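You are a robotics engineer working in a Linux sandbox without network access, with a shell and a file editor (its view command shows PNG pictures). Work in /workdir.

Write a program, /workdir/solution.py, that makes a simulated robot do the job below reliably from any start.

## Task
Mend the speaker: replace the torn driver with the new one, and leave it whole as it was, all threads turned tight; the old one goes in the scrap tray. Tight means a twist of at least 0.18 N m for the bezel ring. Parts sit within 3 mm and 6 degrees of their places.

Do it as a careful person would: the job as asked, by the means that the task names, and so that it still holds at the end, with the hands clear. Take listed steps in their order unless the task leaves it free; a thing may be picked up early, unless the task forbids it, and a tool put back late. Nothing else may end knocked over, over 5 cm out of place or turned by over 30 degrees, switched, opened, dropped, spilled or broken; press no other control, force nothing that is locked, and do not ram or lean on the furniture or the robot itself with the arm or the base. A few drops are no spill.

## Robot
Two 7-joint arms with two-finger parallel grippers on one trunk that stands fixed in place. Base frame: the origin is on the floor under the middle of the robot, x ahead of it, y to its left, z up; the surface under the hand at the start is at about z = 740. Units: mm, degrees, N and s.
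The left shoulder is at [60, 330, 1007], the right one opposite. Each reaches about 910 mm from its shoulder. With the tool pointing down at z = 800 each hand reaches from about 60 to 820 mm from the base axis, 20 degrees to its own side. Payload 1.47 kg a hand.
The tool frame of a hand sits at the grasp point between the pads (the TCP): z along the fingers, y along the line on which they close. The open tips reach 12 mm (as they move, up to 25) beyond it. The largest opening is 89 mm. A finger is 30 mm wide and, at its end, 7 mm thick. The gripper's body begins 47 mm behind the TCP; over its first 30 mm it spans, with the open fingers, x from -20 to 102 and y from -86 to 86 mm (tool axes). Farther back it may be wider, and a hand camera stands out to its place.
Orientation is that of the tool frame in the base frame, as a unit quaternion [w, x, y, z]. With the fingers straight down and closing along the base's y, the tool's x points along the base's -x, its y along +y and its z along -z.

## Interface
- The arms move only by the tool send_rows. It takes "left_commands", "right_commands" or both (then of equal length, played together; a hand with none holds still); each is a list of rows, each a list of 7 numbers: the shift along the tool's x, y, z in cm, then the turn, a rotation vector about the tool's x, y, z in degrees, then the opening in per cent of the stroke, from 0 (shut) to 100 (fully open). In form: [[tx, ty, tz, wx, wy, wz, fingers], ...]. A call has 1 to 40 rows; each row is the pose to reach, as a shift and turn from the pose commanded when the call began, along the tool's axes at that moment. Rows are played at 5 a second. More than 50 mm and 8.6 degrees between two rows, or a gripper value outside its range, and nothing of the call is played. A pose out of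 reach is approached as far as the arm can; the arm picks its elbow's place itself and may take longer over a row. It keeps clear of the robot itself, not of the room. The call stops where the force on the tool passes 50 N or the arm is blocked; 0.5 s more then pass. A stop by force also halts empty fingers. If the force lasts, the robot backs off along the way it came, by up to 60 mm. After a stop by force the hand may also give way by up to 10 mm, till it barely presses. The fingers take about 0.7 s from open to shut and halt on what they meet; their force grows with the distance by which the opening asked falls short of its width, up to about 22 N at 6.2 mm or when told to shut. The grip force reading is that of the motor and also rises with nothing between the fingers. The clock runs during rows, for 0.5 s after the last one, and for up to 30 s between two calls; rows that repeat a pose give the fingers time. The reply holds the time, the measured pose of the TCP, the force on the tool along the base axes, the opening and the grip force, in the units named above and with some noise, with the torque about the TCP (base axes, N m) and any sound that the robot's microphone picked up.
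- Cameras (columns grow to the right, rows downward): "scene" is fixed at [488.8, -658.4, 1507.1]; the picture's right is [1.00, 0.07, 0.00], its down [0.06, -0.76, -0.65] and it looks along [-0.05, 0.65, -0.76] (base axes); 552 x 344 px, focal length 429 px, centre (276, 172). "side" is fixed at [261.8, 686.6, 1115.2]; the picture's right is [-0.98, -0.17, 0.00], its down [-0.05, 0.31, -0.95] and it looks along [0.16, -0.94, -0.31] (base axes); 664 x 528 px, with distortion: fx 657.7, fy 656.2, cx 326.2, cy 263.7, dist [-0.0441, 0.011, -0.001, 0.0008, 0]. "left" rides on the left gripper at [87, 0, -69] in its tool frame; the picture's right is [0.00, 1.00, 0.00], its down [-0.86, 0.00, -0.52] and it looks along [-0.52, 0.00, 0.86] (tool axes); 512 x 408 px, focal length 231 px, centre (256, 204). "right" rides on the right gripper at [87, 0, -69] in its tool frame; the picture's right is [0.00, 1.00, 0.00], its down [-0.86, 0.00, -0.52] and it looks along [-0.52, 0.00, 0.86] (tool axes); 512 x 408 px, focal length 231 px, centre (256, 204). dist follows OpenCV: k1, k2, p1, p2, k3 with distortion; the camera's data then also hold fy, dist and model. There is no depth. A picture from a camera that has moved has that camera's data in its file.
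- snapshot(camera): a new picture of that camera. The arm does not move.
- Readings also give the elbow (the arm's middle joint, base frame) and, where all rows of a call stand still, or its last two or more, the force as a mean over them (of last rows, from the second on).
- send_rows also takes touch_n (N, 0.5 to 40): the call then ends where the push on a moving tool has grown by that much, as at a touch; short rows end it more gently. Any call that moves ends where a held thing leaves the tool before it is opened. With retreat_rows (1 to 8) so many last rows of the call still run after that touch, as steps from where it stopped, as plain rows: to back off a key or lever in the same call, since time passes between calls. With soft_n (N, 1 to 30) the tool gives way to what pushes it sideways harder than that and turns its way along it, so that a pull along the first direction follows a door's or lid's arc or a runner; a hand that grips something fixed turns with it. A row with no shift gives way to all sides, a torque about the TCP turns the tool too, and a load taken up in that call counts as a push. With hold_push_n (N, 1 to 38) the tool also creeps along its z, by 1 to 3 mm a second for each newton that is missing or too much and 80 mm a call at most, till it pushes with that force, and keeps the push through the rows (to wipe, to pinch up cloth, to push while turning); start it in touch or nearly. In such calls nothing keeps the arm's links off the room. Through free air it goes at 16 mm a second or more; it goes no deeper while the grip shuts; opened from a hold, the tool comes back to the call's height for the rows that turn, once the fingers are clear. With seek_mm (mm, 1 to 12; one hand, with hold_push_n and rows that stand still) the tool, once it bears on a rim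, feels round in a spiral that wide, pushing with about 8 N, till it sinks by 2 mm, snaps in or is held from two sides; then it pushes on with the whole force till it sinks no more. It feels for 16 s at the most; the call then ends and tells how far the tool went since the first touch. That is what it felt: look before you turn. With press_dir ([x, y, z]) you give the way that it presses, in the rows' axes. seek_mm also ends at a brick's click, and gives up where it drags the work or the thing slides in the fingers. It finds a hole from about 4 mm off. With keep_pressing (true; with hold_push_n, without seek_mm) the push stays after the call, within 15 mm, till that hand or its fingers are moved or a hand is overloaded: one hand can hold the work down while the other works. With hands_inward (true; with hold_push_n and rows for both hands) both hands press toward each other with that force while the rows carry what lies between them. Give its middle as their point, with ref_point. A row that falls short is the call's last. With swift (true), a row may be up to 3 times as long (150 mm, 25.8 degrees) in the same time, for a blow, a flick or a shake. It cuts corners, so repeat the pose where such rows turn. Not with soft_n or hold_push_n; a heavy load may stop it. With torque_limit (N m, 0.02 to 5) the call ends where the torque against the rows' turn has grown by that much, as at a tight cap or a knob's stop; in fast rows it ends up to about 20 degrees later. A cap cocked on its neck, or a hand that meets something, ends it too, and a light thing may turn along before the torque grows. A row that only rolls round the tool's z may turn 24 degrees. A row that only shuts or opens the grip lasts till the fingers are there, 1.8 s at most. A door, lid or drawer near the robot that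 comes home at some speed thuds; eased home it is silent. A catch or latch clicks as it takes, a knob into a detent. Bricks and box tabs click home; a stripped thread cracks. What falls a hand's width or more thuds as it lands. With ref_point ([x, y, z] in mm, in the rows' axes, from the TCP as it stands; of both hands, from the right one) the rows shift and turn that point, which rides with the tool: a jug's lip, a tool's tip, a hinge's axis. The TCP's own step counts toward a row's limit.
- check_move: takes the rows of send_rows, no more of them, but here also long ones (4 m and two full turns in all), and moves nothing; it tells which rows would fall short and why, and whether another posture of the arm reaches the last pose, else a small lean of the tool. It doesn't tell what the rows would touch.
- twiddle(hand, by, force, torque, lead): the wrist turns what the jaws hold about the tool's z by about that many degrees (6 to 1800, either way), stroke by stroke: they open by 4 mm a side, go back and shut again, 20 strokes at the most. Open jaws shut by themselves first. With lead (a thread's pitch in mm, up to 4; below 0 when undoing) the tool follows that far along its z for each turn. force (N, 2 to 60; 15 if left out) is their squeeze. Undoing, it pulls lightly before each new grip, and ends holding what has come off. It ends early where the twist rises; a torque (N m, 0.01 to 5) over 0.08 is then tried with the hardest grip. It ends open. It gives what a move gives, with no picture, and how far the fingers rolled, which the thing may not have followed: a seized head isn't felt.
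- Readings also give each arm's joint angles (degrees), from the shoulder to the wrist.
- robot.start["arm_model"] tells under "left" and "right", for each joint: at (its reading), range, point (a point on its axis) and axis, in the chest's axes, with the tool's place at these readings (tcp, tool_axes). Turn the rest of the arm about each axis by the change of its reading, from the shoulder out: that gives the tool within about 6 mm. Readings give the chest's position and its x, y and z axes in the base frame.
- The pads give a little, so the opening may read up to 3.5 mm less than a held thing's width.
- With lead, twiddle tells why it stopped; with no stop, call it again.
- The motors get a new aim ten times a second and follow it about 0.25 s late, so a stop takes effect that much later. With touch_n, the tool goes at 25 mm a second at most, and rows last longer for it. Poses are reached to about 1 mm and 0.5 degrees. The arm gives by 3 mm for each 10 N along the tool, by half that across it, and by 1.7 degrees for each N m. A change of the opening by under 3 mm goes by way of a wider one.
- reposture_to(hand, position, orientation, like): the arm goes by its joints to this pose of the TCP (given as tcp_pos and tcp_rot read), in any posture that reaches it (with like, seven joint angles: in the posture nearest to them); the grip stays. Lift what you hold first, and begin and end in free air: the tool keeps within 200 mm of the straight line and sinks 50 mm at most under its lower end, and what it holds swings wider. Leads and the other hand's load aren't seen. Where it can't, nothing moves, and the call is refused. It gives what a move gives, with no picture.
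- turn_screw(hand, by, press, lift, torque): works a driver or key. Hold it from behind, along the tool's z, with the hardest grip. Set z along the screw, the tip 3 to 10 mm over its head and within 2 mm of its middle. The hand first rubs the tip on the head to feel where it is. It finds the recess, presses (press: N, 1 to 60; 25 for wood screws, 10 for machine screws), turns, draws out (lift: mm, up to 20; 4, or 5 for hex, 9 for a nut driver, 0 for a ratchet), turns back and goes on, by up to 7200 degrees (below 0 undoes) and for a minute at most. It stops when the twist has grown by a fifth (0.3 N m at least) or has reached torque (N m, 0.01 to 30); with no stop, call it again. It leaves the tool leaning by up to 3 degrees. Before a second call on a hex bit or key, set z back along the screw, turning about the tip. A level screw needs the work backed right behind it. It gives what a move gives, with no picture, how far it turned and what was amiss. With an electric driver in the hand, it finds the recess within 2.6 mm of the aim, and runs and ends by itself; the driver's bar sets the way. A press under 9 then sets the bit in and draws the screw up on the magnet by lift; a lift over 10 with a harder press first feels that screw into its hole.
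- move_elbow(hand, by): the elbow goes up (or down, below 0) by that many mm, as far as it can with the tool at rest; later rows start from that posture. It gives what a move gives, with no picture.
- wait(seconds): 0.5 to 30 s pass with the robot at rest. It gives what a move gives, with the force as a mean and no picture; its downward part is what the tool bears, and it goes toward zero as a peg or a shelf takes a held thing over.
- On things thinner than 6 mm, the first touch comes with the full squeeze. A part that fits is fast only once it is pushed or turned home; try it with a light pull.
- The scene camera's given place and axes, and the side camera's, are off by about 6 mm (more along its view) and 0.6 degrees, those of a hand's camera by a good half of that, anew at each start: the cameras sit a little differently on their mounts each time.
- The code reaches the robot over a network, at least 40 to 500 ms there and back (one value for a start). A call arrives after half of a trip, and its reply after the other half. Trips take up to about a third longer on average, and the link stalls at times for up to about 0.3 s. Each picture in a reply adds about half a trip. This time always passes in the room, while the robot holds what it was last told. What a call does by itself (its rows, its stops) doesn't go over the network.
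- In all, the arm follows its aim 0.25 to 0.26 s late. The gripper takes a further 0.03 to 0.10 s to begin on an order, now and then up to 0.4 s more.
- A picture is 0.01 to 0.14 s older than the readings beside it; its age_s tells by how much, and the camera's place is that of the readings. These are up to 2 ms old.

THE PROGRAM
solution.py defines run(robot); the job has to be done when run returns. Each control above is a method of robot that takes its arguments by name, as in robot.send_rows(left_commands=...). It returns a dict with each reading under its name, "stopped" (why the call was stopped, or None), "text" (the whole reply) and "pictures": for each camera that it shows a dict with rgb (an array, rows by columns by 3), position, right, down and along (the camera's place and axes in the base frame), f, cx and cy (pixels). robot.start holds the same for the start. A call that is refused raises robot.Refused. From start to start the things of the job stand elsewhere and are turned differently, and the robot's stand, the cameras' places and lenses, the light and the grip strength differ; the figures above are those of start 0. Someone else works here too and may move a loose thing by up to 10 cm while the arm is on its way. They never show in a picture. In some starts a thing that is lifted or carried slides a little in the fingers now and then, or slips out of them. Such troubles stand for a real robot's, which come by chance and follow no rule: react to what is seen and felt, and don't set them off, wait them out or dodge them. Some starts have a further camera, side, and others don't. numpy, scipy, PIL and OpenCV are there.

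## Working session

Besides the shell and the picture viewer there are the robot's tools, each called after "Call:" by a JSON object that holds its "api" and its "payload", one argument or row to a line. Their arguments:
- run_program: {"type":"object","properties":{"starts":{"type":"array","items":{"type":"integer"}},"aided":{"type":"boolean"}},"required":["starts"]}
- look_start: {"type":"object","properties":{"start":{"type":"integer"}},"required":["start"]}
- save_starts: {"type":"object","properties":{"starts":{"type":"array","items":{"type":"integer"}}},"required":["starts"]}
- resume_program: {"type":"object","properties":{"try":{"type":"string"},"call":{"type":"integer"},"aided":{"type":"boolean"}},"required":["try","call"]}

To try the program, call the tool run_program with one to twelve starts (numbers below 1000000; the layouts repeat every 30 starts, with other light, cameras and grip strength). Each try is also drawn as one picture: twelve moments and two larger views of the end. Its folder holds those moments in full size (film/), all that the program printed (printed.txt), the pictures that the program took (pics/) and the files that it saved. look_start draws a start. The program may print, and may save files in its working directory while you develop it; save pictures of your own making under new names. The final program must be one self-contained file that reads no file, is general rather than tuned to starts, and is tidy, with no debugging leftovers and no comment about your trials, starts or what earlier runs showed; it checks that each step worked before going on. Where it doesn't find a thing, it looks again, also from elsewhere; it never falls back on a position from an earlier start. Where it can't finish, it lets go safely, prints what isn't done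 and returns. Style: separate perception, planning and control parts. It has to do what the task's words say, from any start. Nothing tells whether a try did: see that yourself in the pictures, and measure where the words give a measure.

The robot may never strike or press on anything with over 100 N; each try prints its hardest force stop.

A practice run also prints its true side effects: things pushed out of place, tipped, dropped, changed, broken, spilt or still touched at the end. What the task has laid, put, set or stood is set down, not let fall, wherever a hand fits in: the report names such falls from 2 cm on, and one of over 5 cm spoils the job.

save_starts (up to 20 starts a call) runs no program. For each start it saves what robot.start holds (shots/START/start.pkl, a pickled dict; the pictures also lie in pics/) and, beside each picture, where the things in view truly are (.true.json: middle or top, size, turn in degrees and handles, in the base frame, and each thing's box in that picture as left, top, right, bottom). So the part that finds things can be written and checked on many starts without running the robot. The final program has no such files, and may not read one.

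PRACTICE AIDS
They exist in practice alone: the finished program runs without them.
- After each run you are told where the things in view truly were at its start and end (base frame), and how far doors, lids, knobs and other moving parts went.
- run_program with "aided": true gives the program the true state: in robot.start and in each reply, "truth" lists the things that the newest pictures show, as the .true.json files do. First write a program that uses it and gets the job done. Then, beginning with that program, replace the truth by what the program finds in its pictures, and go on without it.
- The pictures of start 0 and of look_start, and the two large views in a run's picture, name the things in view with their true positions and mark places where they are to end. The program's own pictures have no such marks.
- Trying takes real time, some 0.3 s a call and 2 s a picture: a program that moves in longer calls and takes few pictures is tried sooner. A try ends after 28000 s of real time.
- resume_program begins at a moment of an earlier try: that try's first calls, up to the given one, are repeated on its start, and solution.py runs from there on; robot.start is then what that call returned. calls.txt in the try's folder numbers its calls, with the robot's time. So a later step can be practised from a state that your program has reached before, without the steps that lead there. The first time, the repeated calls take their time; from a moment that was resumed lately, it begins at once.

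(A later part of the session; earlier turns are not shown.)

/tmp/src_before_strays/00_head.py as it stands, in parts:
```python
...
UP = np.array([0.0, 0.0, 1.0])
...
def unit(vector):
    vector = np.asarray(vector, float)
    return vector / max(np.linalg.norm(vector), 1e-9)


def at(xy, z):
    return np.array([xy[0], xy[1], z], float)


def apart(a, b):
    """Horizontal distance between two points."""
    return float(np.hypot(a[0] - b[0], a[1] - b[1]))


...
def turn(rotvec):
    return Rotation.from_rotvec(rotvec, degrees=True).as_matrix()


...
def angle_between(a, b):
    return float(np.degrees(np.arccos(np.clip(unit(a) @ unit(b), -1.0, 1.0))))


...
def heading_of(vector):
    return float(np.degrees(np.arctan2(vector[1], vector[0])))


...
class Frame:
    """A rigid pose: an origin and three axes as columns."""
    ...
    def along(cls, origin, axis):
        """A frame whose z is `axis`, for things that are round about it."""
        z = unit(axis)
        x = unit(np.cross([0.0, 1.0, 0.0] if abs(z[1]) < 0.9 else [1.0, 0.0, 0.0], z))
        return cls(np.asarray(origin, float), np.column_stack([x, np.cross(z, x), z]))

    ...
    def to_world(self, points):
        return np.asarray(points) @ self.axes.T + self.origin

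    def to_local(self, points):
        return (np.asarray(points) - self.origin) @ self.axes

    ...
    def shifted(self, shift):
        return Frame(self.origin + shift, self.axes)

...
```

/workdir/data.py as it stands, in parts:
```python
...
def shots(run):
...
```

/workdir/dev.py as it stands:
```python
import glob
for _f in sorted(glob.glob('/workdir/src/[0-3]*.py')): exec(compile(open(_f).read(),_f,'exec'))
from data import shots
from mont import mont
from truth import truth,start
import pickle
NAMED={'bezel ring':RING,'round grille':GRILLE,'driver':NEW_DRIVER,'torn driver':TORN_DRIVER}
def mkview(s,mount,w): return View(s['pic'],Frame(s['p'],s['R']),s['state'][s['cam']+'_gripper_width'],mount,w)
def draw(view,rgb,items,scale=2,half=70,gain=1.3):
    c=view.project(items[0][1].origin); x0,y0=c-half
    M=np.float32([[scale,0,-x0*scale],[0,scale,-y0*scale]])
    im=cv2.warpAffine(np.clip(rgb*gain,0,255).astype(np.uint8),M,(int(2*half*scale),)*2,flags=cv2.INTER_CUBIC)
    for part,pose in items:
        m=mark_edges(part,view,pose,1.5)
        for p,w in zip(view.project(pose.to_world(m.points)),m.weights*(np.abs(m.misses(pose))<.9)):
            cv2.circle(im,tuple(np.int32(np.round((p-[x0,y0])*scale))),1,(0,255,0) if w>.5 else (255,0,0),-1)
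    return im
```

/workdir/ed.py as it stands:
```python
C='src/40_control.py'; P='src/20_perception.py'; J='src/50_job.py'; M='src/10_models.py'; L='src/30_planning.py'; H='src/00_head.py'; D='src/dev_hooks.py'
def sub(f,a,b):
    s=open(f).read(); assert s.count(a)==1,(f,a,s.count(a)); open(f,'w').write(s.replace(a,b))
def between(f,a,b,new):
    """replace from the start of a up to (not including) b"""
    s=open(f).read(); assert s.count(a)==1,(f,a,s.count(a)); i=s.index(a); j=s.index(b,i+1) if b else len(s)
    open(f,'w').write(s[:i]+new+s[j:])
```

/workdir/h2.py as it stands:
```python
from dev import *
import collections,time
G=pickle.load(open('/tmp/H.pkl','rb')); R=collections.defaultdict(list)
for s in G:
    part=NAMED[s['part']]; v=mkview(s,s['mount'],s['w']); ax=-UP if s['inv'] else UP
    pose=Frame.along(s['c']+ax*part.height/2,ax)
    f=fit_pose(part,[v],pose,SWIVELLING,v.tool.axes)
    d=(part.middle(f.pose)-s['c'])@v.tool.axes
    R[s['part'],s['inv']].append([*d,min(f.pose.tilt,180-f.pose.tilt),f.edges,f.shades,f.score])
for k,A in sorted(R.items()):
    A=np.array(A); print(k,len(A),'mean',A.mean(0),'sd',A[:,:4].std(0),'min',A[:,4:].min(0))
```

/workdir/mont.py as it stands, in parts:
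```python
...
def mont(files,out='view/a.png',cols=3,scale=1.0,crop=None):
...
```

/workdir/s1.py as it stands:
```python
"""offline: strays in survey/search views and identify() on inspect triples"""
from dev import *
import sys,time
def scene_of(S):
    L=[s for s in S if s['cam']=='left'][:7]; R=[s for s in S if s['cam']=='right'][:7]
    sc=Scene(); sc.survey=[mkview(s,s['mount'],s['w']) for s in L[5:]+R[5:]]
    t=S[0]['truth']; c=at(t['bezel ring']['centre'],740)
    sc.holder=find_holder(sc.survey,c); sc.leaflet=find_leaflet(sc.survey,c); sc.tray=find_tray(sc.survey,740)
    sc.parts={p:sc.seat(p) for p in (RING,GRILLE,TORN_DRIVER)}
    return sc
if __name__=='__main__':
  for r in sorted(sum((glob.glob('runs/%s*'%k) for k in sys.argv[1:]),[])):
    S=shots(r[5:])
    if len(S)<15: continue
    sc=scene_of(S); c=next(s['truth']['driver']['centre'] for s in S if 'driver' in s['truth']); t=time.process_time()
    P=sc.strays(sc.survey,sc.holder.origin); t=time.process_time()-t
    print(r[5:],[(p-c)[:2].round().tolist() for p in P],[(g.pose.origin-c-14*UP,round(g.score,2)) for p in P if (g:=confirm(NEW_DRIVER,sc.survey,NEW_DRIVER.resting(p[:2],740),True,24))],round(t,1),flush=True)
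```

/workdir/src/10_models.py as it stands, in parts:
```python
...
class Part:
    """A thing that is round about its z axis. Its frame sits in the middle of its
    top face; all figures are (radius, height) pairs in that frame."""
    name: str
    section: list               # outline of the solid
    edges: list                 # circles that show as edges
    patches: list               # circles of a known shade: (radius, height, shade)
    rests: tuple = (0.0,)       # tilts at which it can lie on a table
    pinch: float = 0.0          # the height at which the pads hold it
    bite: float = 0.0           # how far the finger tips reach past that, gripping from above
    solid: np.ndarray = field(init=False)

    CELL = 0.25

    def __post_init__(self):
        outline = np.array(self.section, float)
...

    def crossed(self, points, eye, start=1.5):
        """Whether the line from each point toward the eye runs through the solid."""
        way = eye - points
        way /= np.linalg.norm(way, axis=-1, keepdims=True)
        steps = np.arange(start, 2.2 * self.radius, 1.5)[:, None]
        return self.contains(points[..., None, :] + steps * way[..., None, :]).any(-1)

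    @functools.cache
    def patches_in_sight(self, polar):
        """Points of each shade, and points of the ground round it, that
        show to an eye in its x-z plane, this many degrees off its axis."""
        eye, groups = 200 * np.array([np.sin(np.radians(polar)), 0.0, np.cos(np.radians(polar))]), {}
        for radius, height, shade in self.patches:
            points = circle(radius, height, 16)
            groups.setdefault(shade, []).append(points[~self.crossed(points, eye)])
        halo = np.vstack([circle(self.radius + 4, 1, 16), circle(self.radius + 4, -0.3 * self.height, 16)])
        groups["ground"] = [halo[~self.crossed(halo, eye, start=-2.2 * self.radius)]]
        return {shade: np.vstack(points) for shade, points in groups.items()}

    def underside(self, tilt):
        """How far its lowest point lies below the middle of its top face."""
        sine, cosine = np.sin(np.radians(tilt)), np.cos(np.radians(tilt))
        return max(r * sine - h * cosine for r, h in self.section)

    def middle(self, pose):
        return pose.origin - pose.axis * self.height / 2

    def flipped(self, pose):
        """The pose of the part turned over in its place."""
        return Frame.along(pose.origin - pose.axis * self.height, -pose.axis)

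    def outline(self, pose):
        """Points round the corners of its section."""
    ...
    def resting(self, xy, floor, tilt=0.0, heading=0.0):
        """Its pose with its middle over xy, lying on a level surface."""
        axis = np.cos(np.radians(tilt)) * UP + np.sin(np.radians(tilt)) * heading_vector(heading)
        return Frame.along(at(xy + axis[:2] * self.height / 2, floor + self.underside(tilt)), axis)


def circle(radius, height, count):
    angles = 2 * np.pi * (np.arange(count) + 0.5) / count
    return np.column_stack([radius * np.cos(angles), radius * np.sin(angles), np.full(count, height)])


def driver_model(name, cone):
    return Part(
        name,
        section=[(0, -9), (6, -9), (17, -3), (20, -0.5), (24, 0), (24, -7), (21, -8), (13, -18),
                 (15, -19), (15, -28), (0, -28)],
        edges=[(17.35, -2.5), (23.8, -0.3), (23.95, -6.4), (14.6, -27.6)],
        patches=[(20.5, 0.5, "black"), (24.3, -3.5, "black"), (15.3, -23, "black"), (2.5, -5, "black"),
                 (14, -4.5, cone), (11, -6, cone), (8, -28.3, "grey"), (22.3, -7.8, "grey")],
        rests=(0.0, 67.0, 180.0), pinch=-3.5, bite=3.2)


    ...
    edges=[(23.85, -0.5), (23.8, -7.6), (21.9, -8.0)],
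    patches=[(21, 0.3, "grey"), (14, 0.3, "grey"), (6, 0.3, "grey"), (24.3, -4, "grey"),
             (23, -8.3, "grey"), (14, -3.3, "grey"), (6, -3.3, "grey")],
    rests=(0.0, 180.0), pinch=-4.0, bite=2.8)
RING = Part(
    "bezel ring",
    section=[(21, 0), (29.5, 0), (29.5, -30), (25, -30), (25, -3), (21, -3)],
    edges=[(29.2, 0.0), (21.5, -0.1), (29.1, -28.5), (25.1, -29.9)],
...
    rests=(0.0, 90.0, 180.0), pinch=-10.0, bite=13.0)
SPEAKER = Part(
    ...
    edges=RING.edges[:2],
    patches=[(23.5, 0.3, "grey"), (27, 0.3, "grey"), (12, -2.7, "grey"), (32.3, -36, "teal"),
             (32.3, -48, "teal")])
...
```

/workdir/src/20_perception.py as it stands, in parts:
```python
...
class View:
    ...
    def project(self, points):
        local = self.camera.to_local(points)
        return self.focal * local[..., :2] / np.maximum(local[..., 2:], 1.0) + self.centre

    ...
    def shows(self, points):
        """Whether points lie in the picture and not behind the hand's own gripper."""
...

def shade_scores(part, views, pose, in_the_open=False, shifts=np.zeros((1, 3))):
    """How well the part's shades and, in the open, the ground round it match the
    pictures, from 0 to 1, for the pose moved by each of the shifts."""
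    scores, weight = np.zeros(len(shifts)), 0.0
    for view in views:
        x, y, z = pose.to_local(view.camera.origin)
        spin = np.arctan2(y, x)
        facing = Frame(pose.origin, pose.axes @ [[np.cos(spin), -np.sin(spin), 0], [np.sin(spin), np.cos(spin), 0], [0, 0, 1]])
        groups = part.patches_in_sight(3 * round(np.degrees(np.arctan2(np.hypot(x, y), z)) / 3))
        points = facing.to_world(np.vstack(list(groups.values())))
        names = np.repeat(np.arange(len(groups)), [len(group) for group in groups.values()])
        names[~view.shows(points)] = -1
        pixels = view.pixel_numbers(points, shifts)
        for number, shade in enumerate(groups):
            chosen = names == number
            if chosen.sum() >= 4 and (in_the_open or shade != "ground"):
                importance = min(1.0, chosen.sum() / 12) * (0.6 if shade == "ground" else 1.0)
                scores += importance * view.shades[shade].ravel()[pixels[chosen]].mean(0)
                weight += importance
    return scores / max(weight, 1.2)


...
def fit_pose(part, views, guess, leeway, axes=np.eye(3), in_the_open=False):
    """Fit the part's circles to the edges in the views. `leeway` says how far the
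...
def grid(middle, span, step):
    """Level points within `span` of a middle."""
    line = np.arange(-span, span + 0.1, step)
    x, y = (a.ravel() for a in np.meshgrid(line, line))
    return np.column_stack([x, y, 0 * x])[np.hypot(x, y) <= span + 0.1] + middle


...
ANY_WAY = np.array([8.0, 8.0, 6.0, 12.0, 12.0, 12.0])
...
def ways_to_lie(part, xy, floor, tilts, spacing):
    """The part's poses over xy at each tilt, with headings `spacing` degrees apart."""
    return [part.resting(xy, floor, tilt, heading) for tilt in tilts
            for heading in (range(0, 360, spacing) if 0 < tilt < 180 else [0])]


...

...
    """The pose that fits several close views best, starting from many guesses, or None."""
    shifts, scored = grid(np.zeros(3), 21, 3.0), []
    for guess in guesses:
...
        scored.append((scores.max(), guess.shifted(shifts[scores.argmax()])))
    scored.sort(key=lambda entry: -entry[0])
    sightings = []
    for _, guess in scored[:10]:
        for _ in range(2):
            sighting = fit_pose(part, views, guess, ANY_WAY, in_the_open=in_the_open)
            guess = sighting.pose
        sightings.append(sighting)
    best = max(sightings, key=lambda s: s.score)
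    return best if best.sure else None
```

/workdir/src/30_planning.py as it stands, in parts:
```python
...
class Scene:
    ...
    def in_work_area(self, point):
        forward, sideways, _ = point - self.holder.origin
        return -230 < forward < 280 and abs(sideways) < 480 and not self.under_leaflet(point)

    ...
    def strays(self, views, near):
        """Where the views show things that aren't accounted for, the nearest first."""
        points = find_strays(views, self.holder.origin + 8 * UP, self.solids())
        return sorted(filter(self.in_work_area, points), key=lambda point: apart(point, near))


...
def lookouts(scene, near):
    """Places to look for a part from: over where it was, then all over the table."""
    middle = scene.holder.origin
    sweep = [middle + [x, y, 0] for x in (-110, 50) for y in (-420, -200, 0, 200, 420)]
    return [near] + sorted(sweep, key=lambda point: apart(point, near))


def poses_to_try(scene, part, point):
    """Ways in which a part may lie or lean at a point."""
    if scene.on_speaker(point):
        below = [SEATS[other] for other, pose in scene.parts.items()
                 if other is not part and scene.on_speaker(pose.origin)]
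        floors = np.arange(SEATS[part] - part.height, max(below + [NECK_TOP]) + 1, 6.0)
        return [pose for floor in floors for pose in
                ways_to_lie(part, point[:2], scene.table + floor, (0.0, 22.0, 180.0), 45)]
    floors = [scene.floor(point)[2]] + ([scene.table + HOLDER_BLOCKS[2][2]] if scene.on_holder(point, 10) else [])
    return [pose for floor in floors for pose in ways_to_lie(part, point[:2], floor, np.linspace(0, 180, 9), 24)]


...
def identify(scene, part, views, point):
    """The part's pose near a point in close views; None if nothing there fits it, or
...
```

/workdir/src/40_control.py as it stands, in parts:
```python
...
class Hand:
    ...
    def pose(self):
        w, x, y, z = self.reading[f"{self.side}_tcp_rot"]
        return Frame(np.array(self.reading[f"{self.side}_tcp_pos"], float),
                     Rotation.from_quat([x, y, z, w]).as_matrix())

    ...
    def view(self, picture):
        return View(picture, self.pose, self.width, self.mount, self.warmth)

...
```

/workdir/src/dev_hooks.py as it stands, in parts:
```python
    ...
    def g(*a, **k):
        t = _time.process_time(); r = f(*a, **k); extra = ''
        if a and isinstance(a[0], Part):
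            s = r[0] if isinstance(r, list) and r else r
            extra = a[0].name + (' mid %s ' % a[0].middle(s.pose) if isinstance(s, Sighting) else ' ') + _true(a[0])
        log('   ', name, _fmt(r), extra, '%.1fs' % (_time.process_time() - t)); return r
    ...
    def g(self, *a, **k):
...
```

```bash
cd /workdir && cat > s2.py <<'E'
from s1 import *
N={'bezel ring':'bezel ring','grille':'round grille','new driver':'driver','torn driver':'torn driver'}
for r in sorted(sum((glob.glob('runs/%s*'%k) for k in sys.argv[1:]),[])):
    S=shots(r[5:]); sc=scene_of(S); T={}; k=0; print('==',r)
    while k<len(S):
        s=S[k]; T.update(s['truth']); k+=1
        if not s['tag'].startswith(('search','inspect')): continue
        name=N[s['tag'].split(' ',1)[1]]; part=NAMED[name]
        sc.parts={p:Frame.along(np.array(T[n]['centre'])+(1 if T[n]['tilt']<90 else -1)*p.height/2*UP,UP*(1 if T[n]['tilt']<90 else -1)) for n,p in NAMED.items() if n!=name and n in T}
        c=np.array(T[name]['centre'],float)
        if s['tag'].startswith('search'):
            P=sc.strays([mkview(s,s['mount'],s['w'])],c); print(s['n'],'search',name,c,T[name]['tilt'],'from',s['p'][:2].round(),[(p-c)[:2].round().tolist() for p in P],flush=True)
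        else:
            G=[s]
            while len(G)<3 and k<len(S) and S[k]['tag']==s['tag'] and apart(S[k]['p'],s['p'])<6: G.append(S[k]); k+=1
            point=at(s['p'],752 if apart(s['p'],sc.holder.origin)>10 else 825)
            if apart(point,c)>45 and not any(apart(point,q.origin)<35 and q.origin[2]<800 for q in sc.parts.values()): continue
            t=time.process_time(); f=identify(sc,part,[mkview(g,g['mount'],g['w']) for g in G],point)
            print(s['n'],'  inspect',name,len(G),'off',(point-c)[:2].round(),'true tilt',T[name]['tilt'],'->',f and ((part.middle(f)-c).round(1),round(f.tilt)),'%.0fs'%(time.process_time()-t),flush=True)
E
time python3 s2.py 018_start20 018_start21 018_start22 018_start25 2>&1 | cut -c1-190
```

```text
== runs/018_start20
97 search round grille [ 392. -222.  744.] 180 from [ 401. -168.] [[-0.0, -0.0]]
101   inspect round grille 3 off [2. 0.] true tilt 180 -> (array([-0.4,  0.4,  0. ]), 180) 4s
227 search bezel ring [270. 109. 768.] 90 from [409. -59.] []
254 search bezel ring [270. 109. 768.] 90 from [460. -59.] []
269 search bezel ring [270. 109. 768.] 90 from [299. -60.] [[6.0, 22.0], [-86.0, -156.0]]
287   inspect bezel ring 2 off [-17.  20.] true tilt 90 -> None 2s
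298 search bezel ring [270. 109. 768.] 90 from [461. 142.] []
330 search bezel ring [270. 109. 768.] 90 from [ 460. -261.] []
359 search bezel ring [270. 109. 768.] 90 from [300. 140.] [[9.0, -3.0], [170.0, 265.0]]
363   inspect bezel ring 3 off [16. 14.] true tilt 90 -> None 4s
394 search bezel ring [270. 109. 768.] 90 from [ 300. -260.] [[-84.0, -323.0]]
426 search bezel ring [270. 109. 768.] 90 from [459. 361.] [[85.0, 297.0]]
465 search bezel ring [270. 109. 768.] 90 from [ 461. -480.] []
500 search bezel ring [270. 109. 768.] 90 from [299. 360.] [[9.0, -12.0], [-43.0, 298.0]]
519   inspect bezel ring 3 off [ 17. -16.] true tilt 90 -> None 3s
537 search bezel ring [270. 109. 768.] 90 from [ 301. -480.] []
== runs/018_start21
96 search round grille [ 389. -175.  744.] 0 from [ 392. -166.] [[-3.0, 2.0]]
100   inspect round grille 3 off [0. 1.] true tilt 0 -> (array([-0.7,  0.1,  0. ]), 0) 4s
148 search driver [ 432. -290.  754.] 0 from [ 422. -201.] [[6.0, -6.0]]
152   inspect driver 3 off [-1.  0.] true tilt 0 -> (array([-0.5, -0.1,  0. ]), 0) 4s
209 search round grille [ 317. -230.  762.] 57 from [ 400. -108.] []
237 search round grille [ 317. -230.  762.] 57 from [460. -60.] []
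262 search round grille [ 317. -230.  762.] 57 from [300. -59.] [[-136.0, 189.0]]
290 search round grille [ 317. -230.  762.] 57 from [ 461. -260.] []
316 search round grille [ 317. -230.  762.] 57 from [ 300. -262.] [[-133.0, 37.0]]
350 search round grille [ 317. -230.  762.] 57 from [459. 141.] [[253.0, 600.0]]
374 search round grille [ 317. -230.  762.] 57 from [300. 140.] [[121.0, 605.0]]
412 search round grille [ 317. -230.  762.] 57 from [ 459. -479.] []
431 search round grille [ 317. -230.  762.] 57 from [ 300. -479.] [[-132.0, -138.0]]
435   inspect round grille 3 off [8. 8.] true tilt 57 -> (array([-0.2,  3.9,  1.5]), 67) 12s
454 search round grille [ 317. -230.  762.] 57 from [461. 361.] [[58.0, 627.0]]
477 search round grille [ 317. -230.  762.] 57 from [298. 361.] []
== runs/018_start22
78 search bezel ring [ 511. -148.  755.] 180 from [ 511. -100.] [[7.0, -4.0]]
105 search bezel ring [ 511. -148.  755.] 180 from [561. -10.] [[3.0, -11.0]]
112   inspect bezel ring 3 off [ 1. -2.] true tilt 180 -> (array([0.2, 0.3, 0. ]), 180) 3s
163 search torn driver [591. 156. 760.] 67 from [496. 104.] [[15.0, 4.0], [-79.0, 237.0]]
169   inspect torn driver 3 off [-187. -270.] true tilt 67 -> None 9s
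201 search torn driver [591. 156. 760.] 67 from [ 409. -110.] [[34.0, 27.0], [-305.0, -256.0]]
205   inspect torn driver 3 off [-254. -252.] true tilt 67 -> None 9s
234 search torn driver [591. 156. 760.] 67 from [335. -97.] [[37.0, 35.0]]
238   inspect torn driver 3 off [-254. -253.] true tilt 67 -> None 9s
271 search torn driver [591. 156. 760.] 67 from [335. -98.] [[34.0, 33.0]]
275   inspect torn driver 3 off [-253. -253.] true tilt 67 -> None 9s
304 search torn driver [591. 156. 760.] 67 from [337. -96.] [[33.0, 32.0]]
308   inspect torn driver 3 off [-254. -253.] true tilt 67 -> None 8s
== runs/018_start25
78 search bezel ring [ 774. -252.  770.] 90 from [ 567. -192.] []
137 search torn driver [600.   4. 760.] 67 from [532. -26.] [[11.0, 1.0]]
141   inspect torn driver 3 off [1. 2.] true tilt 67 -> (array([ 0.3,  0. , -0.6]), 67) 12s
194 search torn driver [ 385. -422.  754.] 0 from [ 440. -390.] [[3.0, -2.0]]
198   inspect torn driver 3 off [ 0. -0.] true tilt 0 -> (array([0.2, 0.3, 0. ]), 0) 4s
235 search torn driver [ 450. -125.  754.] 0 from [454. -68.] [[7.0, -5.0]]
239   inspect torn driver 3 off [ 1. -0.] true tilt 0 -> (array([ 0.1, -0.2,  0. ]), 0) 4s
real	2m9.960s
user	2m8.400s
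sys	0m1.360s
```

```bash
cd /workdir && cat > s3.py <<'E'
from s1 import *
S={s['n']:s for s in shots('018_start21')}; ims=[]
for n in (209,316,435):
    s=S[n]; v=mkview(s,s['mount'],s['w']); c=np.int32(v.project(np.array([317.,-230,762]))); 
    for im in (s['pic']['rgb'],np.uint8(255*np.dstack([v.shades['ground']]*3))):
        im=np.pad(im,((80,80),(80,80),(0,0))); ims.append(im[c[1]:c[1]+160,c[0]:c[0]+160])
S={s['n']:s for s in shots('018_start20')}
V=[]
for n in (363,368,373):
    s=S[n]; v=mkview(s,s['mount'],s['w']); V.append(v)
best=[]
for h in range(0,360,12):
    g=RING.resting(np.array([270.,109]),738.5,90,h)
    for _ in range(2): f=fit_pose(RING,V,g,ANY_WAY,in_the_open=True); g=f.pose
    best.append(f)
best.sort(key=lambda f:-f.score)
for f in best[:4]: print(RING.middle(f.pose),f.pose.tilt,heading_of(f.pose.axis),f.edges,f.shades)
for n,v in zip((363,368,373),V):
    ims.append(draw(v,S[n]['pic']['rgb'],[(RING,best[0].pose)],scale=1,half=80,gain=1))
    ims.append(draw(v,np.uint8(255*np.dstack([v.shades['grey']]*3)),[(RING,best[0].pose)],scale=1,half=80,gain=1))
mont(ims,cols=6,scale=1.6)
E
python3 s3.py
```

```text
[269.24 108.04 770.5 ] 89.99332027403784 -7.166004689528384 0.7512037754058838 0.41842056593547267
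[269.25 108.06 770.52] 90.0158366167648 -7.280453195234643 0.7377503514289856 0.4180315835401416
[269.77 111.3  769.58] 86.88778144853663 171.15422599613453 0.5642785429954529 0.5340895894914865
[269.49 105.33 767.17] 88.96346794815994 175.07561930486602 0.491864949464798 0.49795912268261117
```

View /workdir/view/a.png

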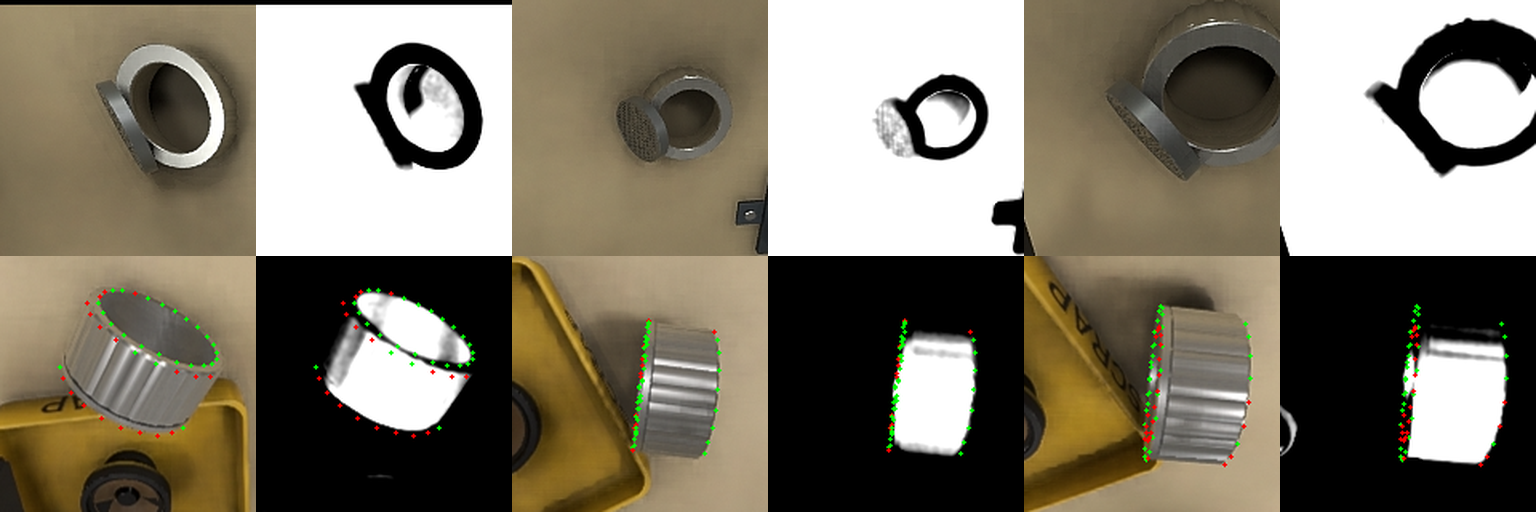

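```bash
cd /workdir && python3 - <<'E'
from ed import *
sub(M,'''    patches: list               # circles of a known shade: (radius, height, shade)
''','''    paint: dict                 # for each shade, circles that have it
    steel: dict                 # circles of bare steel, by their normal's angle to the axis
''')
between(M,'    @functools.cache','    def underside','''    @functools.cache
    def patches_in_sight(self, polar):
        """For each shade, the points that have it and show to an eye in the part's x-z plane,
        this many degrees off its axis, followed by their normals where they mirror."""
        def patch(circles, normal=(0.0, 0.0), start=1.5):
            points = np.vstack([np.hstack([circle(*place, 16), circle(*normal, 16)]) for place in circles])
            return points[~self.crossed(points[:, :3], eye, start)]

        def direction(angle):
            return np.sin(np.radians(angle)), np.cos(np.radians(angle))

        eye = 200 * np.insert(direction(polar), 1, 0.0)
        halo = [(self.radius + 4, 1), (self.radius + 4, -0.3 * self.height)]
        return {**{shade: patch(circles) for shade, circles in self.paint.items()},
                "grey": np.vstack([patch(circles, direction(angle)) for angle, circles in self.steel.items()]),
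                "ground": patch(halo, start=-2.2 * self.radius)}

''')
between(M,'        patches=[(20.5, 0.5','        rests=(0.0, 67.0','''        paint={"black": [(20.5, 0.5), (24.3, -3.5), (15.3, -23), (2.5, -5)], cone: [(14, -4.5), (11, -6)]},
        steel={180: [(8, -28.3), (22.3, -7.8)]},
''')
between(M,'    patches=[(21, 0.3','    rests=(0.0, 180.0)','''    paint={},
    steel={0: [(21, 0.3), (14, 0.3), (6, 0.3)], 90: [(24.3, -2.5), (24.3, -5.5)], 180: [(23, -8.3), (14, -3.3), (6, -3.3)]},
''')
sub(M,'''    patches=[(23.5, 0.3, "grey"), (27, 0.3, "grey"), (27.5, -30.3, "grey")],
''','''    paint={},
    steel={0: [(23.5, 0.3), (27, 0.3)], 90: [(29.8, -3), (29.8, -15), (29.8, -27)], 180: [(27.5, -30.3)]},
''')
between(M,'    patches=[(23.5, 0.3, "grey"), (27, 0.3, "grey"), (12','\nPARTS','''    paint={"teal": [(32.3, -36), (32.3, -48)]},
    steel={0: [(23.5, 0.3), (27, 0.3), (12, -2.7)]})
''')
between(P,'        x, y, z = pose.to_local(view.camera.origin)\n        spin','        pixels = view.pixel_numbers','''        x, y, z = pose.to_local(view.camera.origin)
        facing = Frame(pose.origin, pose.axes @ turn(heading_of([x, y]) * UP))
        groups = part.patches_in_sight(3 * round(angle_between([x, y, z], UP) / 3))
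        patches = np.vstack(list(groups.values()))
        points, normals = facing.to_world(patches[:, :3]), patches[:, 3:] @ facing.axes.T
        names = np.repeat(np.arange(len(groups)), [len(group) for group in groups.values()])
        names[~view.shows(points) | mirrors_table(normals, unit(pose.origin - view.camera.origin))] = -1
''')
sub(P,'def shade_scores(','''def mirrors_table(normals, sight):
    """Where steel with these normals mirrors the table, and so doesn't look grey."""
    return normals.any(1) & (sight[2] - 2 * (normals @ sight) * normals[:, 2] < 0.1)


def shade_scores(''')
sub(L,'-230 < forward','-215 < forward')
sub(L,'for x in (-110, 50) for y','for x in (-110, 50, 170) for y')
E
sed -i "s/part.patches=.*cache_clear()/pass/" tune4.py; python3 h2.py; time python3 s2.py 018_start20 018_start21 018_start22 018_start25 2>&1 | grep -v search | cut -c1-190
```

```text
('bezel ring', False) 31 mean [-0.8  -0.27 -0.09  0.55  0.86  0.83  1.69] sd [0.57 0.34 0.75 0.27] min [0.73 0.83 1.56]
('bezel ring', True) 2 mean [-1.3   0.15  0.03  0.87  0.79  0.75  1.53] sd [0.06 0.18 0.38 0.46] min [0.74 0.73 1.48]
('driver', False) 12 mean [-0.32 -0.03 -0.44  0.54  0.79  0.9   1.69] sd [0.62 0.44 0.98 0.35] min [0.65 0.83 1.52]
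('driver', True) 6 mean [-0.06  0.2  -0.17  1.8   0.77  0.91  1.68] sd [0.37 0.32 0.34 0.49] min [0.69 0.88 1.57]
('round grille', False) 35 mean [-0.29 -0.21 -0.58  0.81  0.91  0.77  1.68] sd [0.62 0.42 0.7  1.14] min [0.8  0.64 1.57]
('round grille', True) 17 mean [-0.14  0.17 -0.47  0.94  0.84  0.68  1.52] sd [0.41 0.3  0.52 0.73] min [0.72 0.53 1.3 ]
('torn driver', False) 12 mean [-0.02  0.13 -0.24  0.49  0.89  0.88  1.77] sd [0.34 0.26 0.39 0.18] min [0.86 0.84 1.7 ]
== runs/018_start20
101   inspect round grille 3 off [2. 0.] true tilt 180 -> (array([-0.4,  0.4,  0. ]), 180) 3s
287   inspect bezel ring 2 off [-17.  20.] true tilt 90 -> (array([-0.6, -0.3,  1.5]), 90) 3s
363   inspect bezel ring 3 off [16. 14.] true tilt 90 -> None 4s
519   inspect bezel ring 3 off [ 17. -16.] true tilt 90 -> (array([-0.7, -1. ,  1.5]), 90) 4s
== runs/018_start21
100   inspect round grille 3 off [0. 1.] true tilt 0 -> (array([-0.7,  0.1,  0. ]), 0) 4s
152   inspect driver 3 off [-1.  0.] true tilt 0 -> (array([-0.5, -0.1,  0. ]), 0) 4s
435   inspect round grille 3 off [8. 8.] true tilt 57 -> (array([-0.2, -0.4,  2.6]), 56) 3s
== runs/018_start22
112   inspect bezel ring 3 off [ 1. -2.] true tilt 180 -> (array([0.2, 0.3, 0. ]), 180) 4s
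169   inspect torn driver 3 off [-187. -270.] true tilt 67 -> None 9s
205   inspect torn driver 3 off [-254. -252.] true tilt 67 -> None 10s
238   inspect torn driver 3 off [-254. -253.] true tilt 67 -> None 10s
275   inspect torn driver 3 off [-253. -253.] true tilt 67 -> None 10s
308   inspect torn driver 3 off [-254. -253.] true tilt 67 -> None 10s
== runs/018_start25
141   inspect torn driver 3 off [1. 2.] true tilt 67 -> (array([ 0.3,  0. , -0.6]), 67) 13s
198   inspect torn driver 3 off [ 0. -0.] true tilt 0 -> (array([0.2, 0.3, 0. ]), 0) 4s
239   inspect torn driver 3 off [ 1. -0.] true tilt 0 -> (array([ 0.1, -0.2,  0. ]), 0) 4s
real	2m8.556s
user	2m7.451s
sys	0m1.332s
```

```bash
cd /workdir && cat > s4.py <<'E'
from s1 import *
S=shots('018_start20'); sc=scene_of(S); S={s['n']:s for s in S}; del sc.parts[RING]
V=[mkview(S[n],S[n]['mount'],S[n]['w']) for n in (363,368,373)]
p=sc.strays(V,np.array([286,123,750.]))[0]; print(p)
shifts=grid(np.zeros(3),21,3.0); R=[]
for g in poses_to_try(sc,RING,p):
    s=shade_scores(RING,V,g,True,shifts); R.append((s.max(),g.shifted(shifts[s.argmax()])))
R.sort(key=lambda e:-e[0])
for s,g in R[:24]:
    h=g
    for _ in range(2): f=fit_pose(RING,V,h,ANY_WAY,in_the_open=True); h=f.pose
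    print(round(s,2),RING.middle(g),round(g.tilt),round(heading_of(g.axis)),'->',RING.middle(h),round(h.tilt),round(heading_of(h.axis)),round(f.edges,2),round(f.shades,2))
E
python3 s4.py
```

```text
[269.6  119.07 748.  ]
0.99 [269.6  101.07 772.99] 68 -96 -> [267.67 100.41 774.03] 69 -95 0.29 0.9
0.99 [272.6  122.07 771.47] 45 48 -> [275.71 122.49 768.4 ] 42 60 0.24 0.95
0.98 [269.6   98.07 772.99] 68 -72 -> [269.59  99.15 775.14] 65 -73 0.23 0.89
0.98 [278.6  113.07 771.47] 45 0 -> [279.51 111.28 769.83] 43 6 0.28 0.91
0.97 [269.6  104.07 772.99] 112 96 -> [269.57 104.68 771.84] 110 102 0.3 0.86
0.97 [266.6  101.07 772.99] 112 72 -> [265.84 101.48 770.04] 112 74 0.26 0.94
0.96 [278.6  107.07 772.99] 68 -24 -> [279.2  108.6  775.09] 68 -18 0.34 0.87
0.96 [257.6  107.07 772.99] 68 -168 -> [265.72 106.96 772.45] 78 178 0.39 0.89
0.96 [284.6  122.07 771.47] 45 24 -> [283.91 119.64 775.68] 45 24 0.19 0.9
0.95 [275.6  125.07 771.47] 45 72 -> [277.6  123.   767.95] 48 78 0.22 0.89
0.95 [275.6  110.07 771.47] 135 -144 -> [274.34 107.52 773.39] 134 -149 0.31 0.92
0.95 [260.6  110.07 772.99] 68 168 -> [266.15 110.56 771.89] 78 176 0.46 0.85
0.94 [275.6  110.07 771.47] 135 -168 -> [276.3 107.5 771.9] 141 -164 0.23 0.63
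0.94 [260.6  101.07 772.99] 68 -120 -> [262.45 100.79 774.26] 66 -126 0.15 0.89
0.94 [272.6  116.07 771.47] 135 -96 -> [273.18 113.88 772.44] 134 -95 0.37 0.92
0.94 [269.6  110.07 769.5 ] 90 168 -> [269.74 111.3  769.7 ] 87 171 0.59 0.89
0.94 [275.6  104.07 772.99] 112 120 -> [275.38 104.27 771.86] 117 122 0.23 0.92
0.94 [260.6  107.07 772.99] 112 0 -> [266.25 109.05 771.24] 98 -4 0.47 0.93
0.93 [278.6  110.07 772.99] 112 168 -> [277.72 109.68 774.68] 113 170 0.3 0.84
0.93 [278.6  101.07 772.99] 68 -48 -> [278.04 101.14 773.3 ] 69 -49 0.24 0.93
0.93 [263.6  119.07 771.47] 45 120 -> [263.09 117.47 773.09] 45 117 0.16 0.88
0.92 [266.6  107.07 769.5 ] 90 -168 -> [268.43 107.46 773.67] 90 -178 0.36 0.8
0.91 [272.6  125.07 771.47] 45 96 -> [271.71 125.1  772.22] 42 90 0.26 0.91
0.91 [260.6  104.07 772.99] 112 24 -> [263.95 107.24 772.61] 103 6 0.29 0.88
```

```bash
cd /workdir && python3 - <<'E'
from ed import *
between(P,'def make_out',None,'''def make_out(part, views, guesses, in_the_open):
    """The pose that fits several close views best, or None. The many guesses are sifted
    by their shades first, then by their edges in three rounds."""
    shifts, scored = grid(np.zeros(3), 21, 3.0), []
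    for guess in guesses:
        scores = shade_scores(part, views, guess, in_the_open, shifts)
        at_rest = round(guess.tilt) in part.rests
        scored.append((scores.max() + 0.08 * at_rest, guess.shifted(shifts[scores.argmax()])))
    poses = [pose for _, pose in sorted(scored, key=lambda entry: -entry[0])[:24]]
    for kept in (6, 2, 1):
        sightings = sorted((fit_pose(part, views, pose, ANY_WAY, in_the_open=in_the_open) for pose in poses),
                           key=lambda sighting: -sighting.score)
        poses = [sighting.pose for sighting in sightings[:kept]] + [part.flipped(sightings[0].pose)]
    return sightings[0] if sightings[0].sure else None
''')
sub(L,'''    return [pose for floor in floors for pose in ways_to_lie(part, point[:2], floor, np.linspace(0, 180, 9), 24)]
''','''    leaning = [tilt for tilt in np.linspace(0, 180, 9) if min(abs(tilt - rest) for rest in part.rests) > 5]
    return [pose for floor in floors for tilts, spacing in ((part.rests, 12), (leaning, 24))
            for pose in ways_to_lie(part, point[:2], floor, tilts, spacing)]
''')
E
time python3 s2.py 018_start20 018_start21 018_start24 018_start25 012_start11 2>&1 | grep -v search | cut -c1-190
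```

```text
== runs/012_start11
124   inspect driver 3 off [ 2. -3.] true tilt 20 -> (array([0.5, 0.2, 2.7]), 20) 6s
220   inspect bezel ring 3 off [1. 1.] true tilt 0 -> (array([0.4, 0.5, 2. ]), 0) 4s
== runs/018_start20
101   inspect round grille 3 off [2. 0.] true tilt 180 -> (array([-0.4,  0.4,  0. ]), 180) 5s
287   inspect bezel ring 2 off [-17.  20.] true tilt 90 -> (array([-0.5, -0.4,  1.5]), 90) 4s
363   inspect bezel ring 3 off [16. 14.] true tilt 90 -> (array([-0.7, -0.9,  1.5]), 90) 5s
519   inspect bezel ring 3 off [ 17. -16.] true tilt 90 -> (array([-0.7, -1. ,  1.5]), 90) 6s
== runs/018_start21
100   inspect round grille 3 off [0. 1.] true tilt 0 -> (array([-0.6,  0.1,  0. ]), 0) 5s
152   inspect driver 3 off [-1.  0.] true tilt 0 -> (array([-0.5, -0.1,  0. ]), 0) 5s
435   inspect round grille 3 off [8. 8.] true tilt 57 -> (array([-0.4, -0.6,  2.2]), 57) 5s
== runs/018_start24
192   inspect round grille 3 off [ 0. -1.] true tilt 180 -> (array([ 0.3, -0.1,  0. ]), 180) 5s
253   inspect round grille 3 off [2. 1.] true tilt 0 -> (array([0.1, 0.6, 0. ]), 0) 5s
327   inspect bezel ring 3 off [0. 0.] true tilt 0 -> (array([-0.1, -0. ,  0. ]), 0) 4s
== runs/018_start25
141   inspect torn driver 3 off [1. 2.] true tilt 67 -> (array([ 0.3,  0. , -0.6]), 67) 19s
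198   inspect torn driver 3 off [ 0. -0.] true tilt 0 -> (array([0.2, 0.3, 0. ]), 0) 5s
239   inspect torn driver 3 off [ 1. -0.] true tilt 0 -> (array([ 0.1, -0.2,  0. ]), 0) 5s
real	2m2.566s
user	2m0.538s
sys	0m1.074s
```

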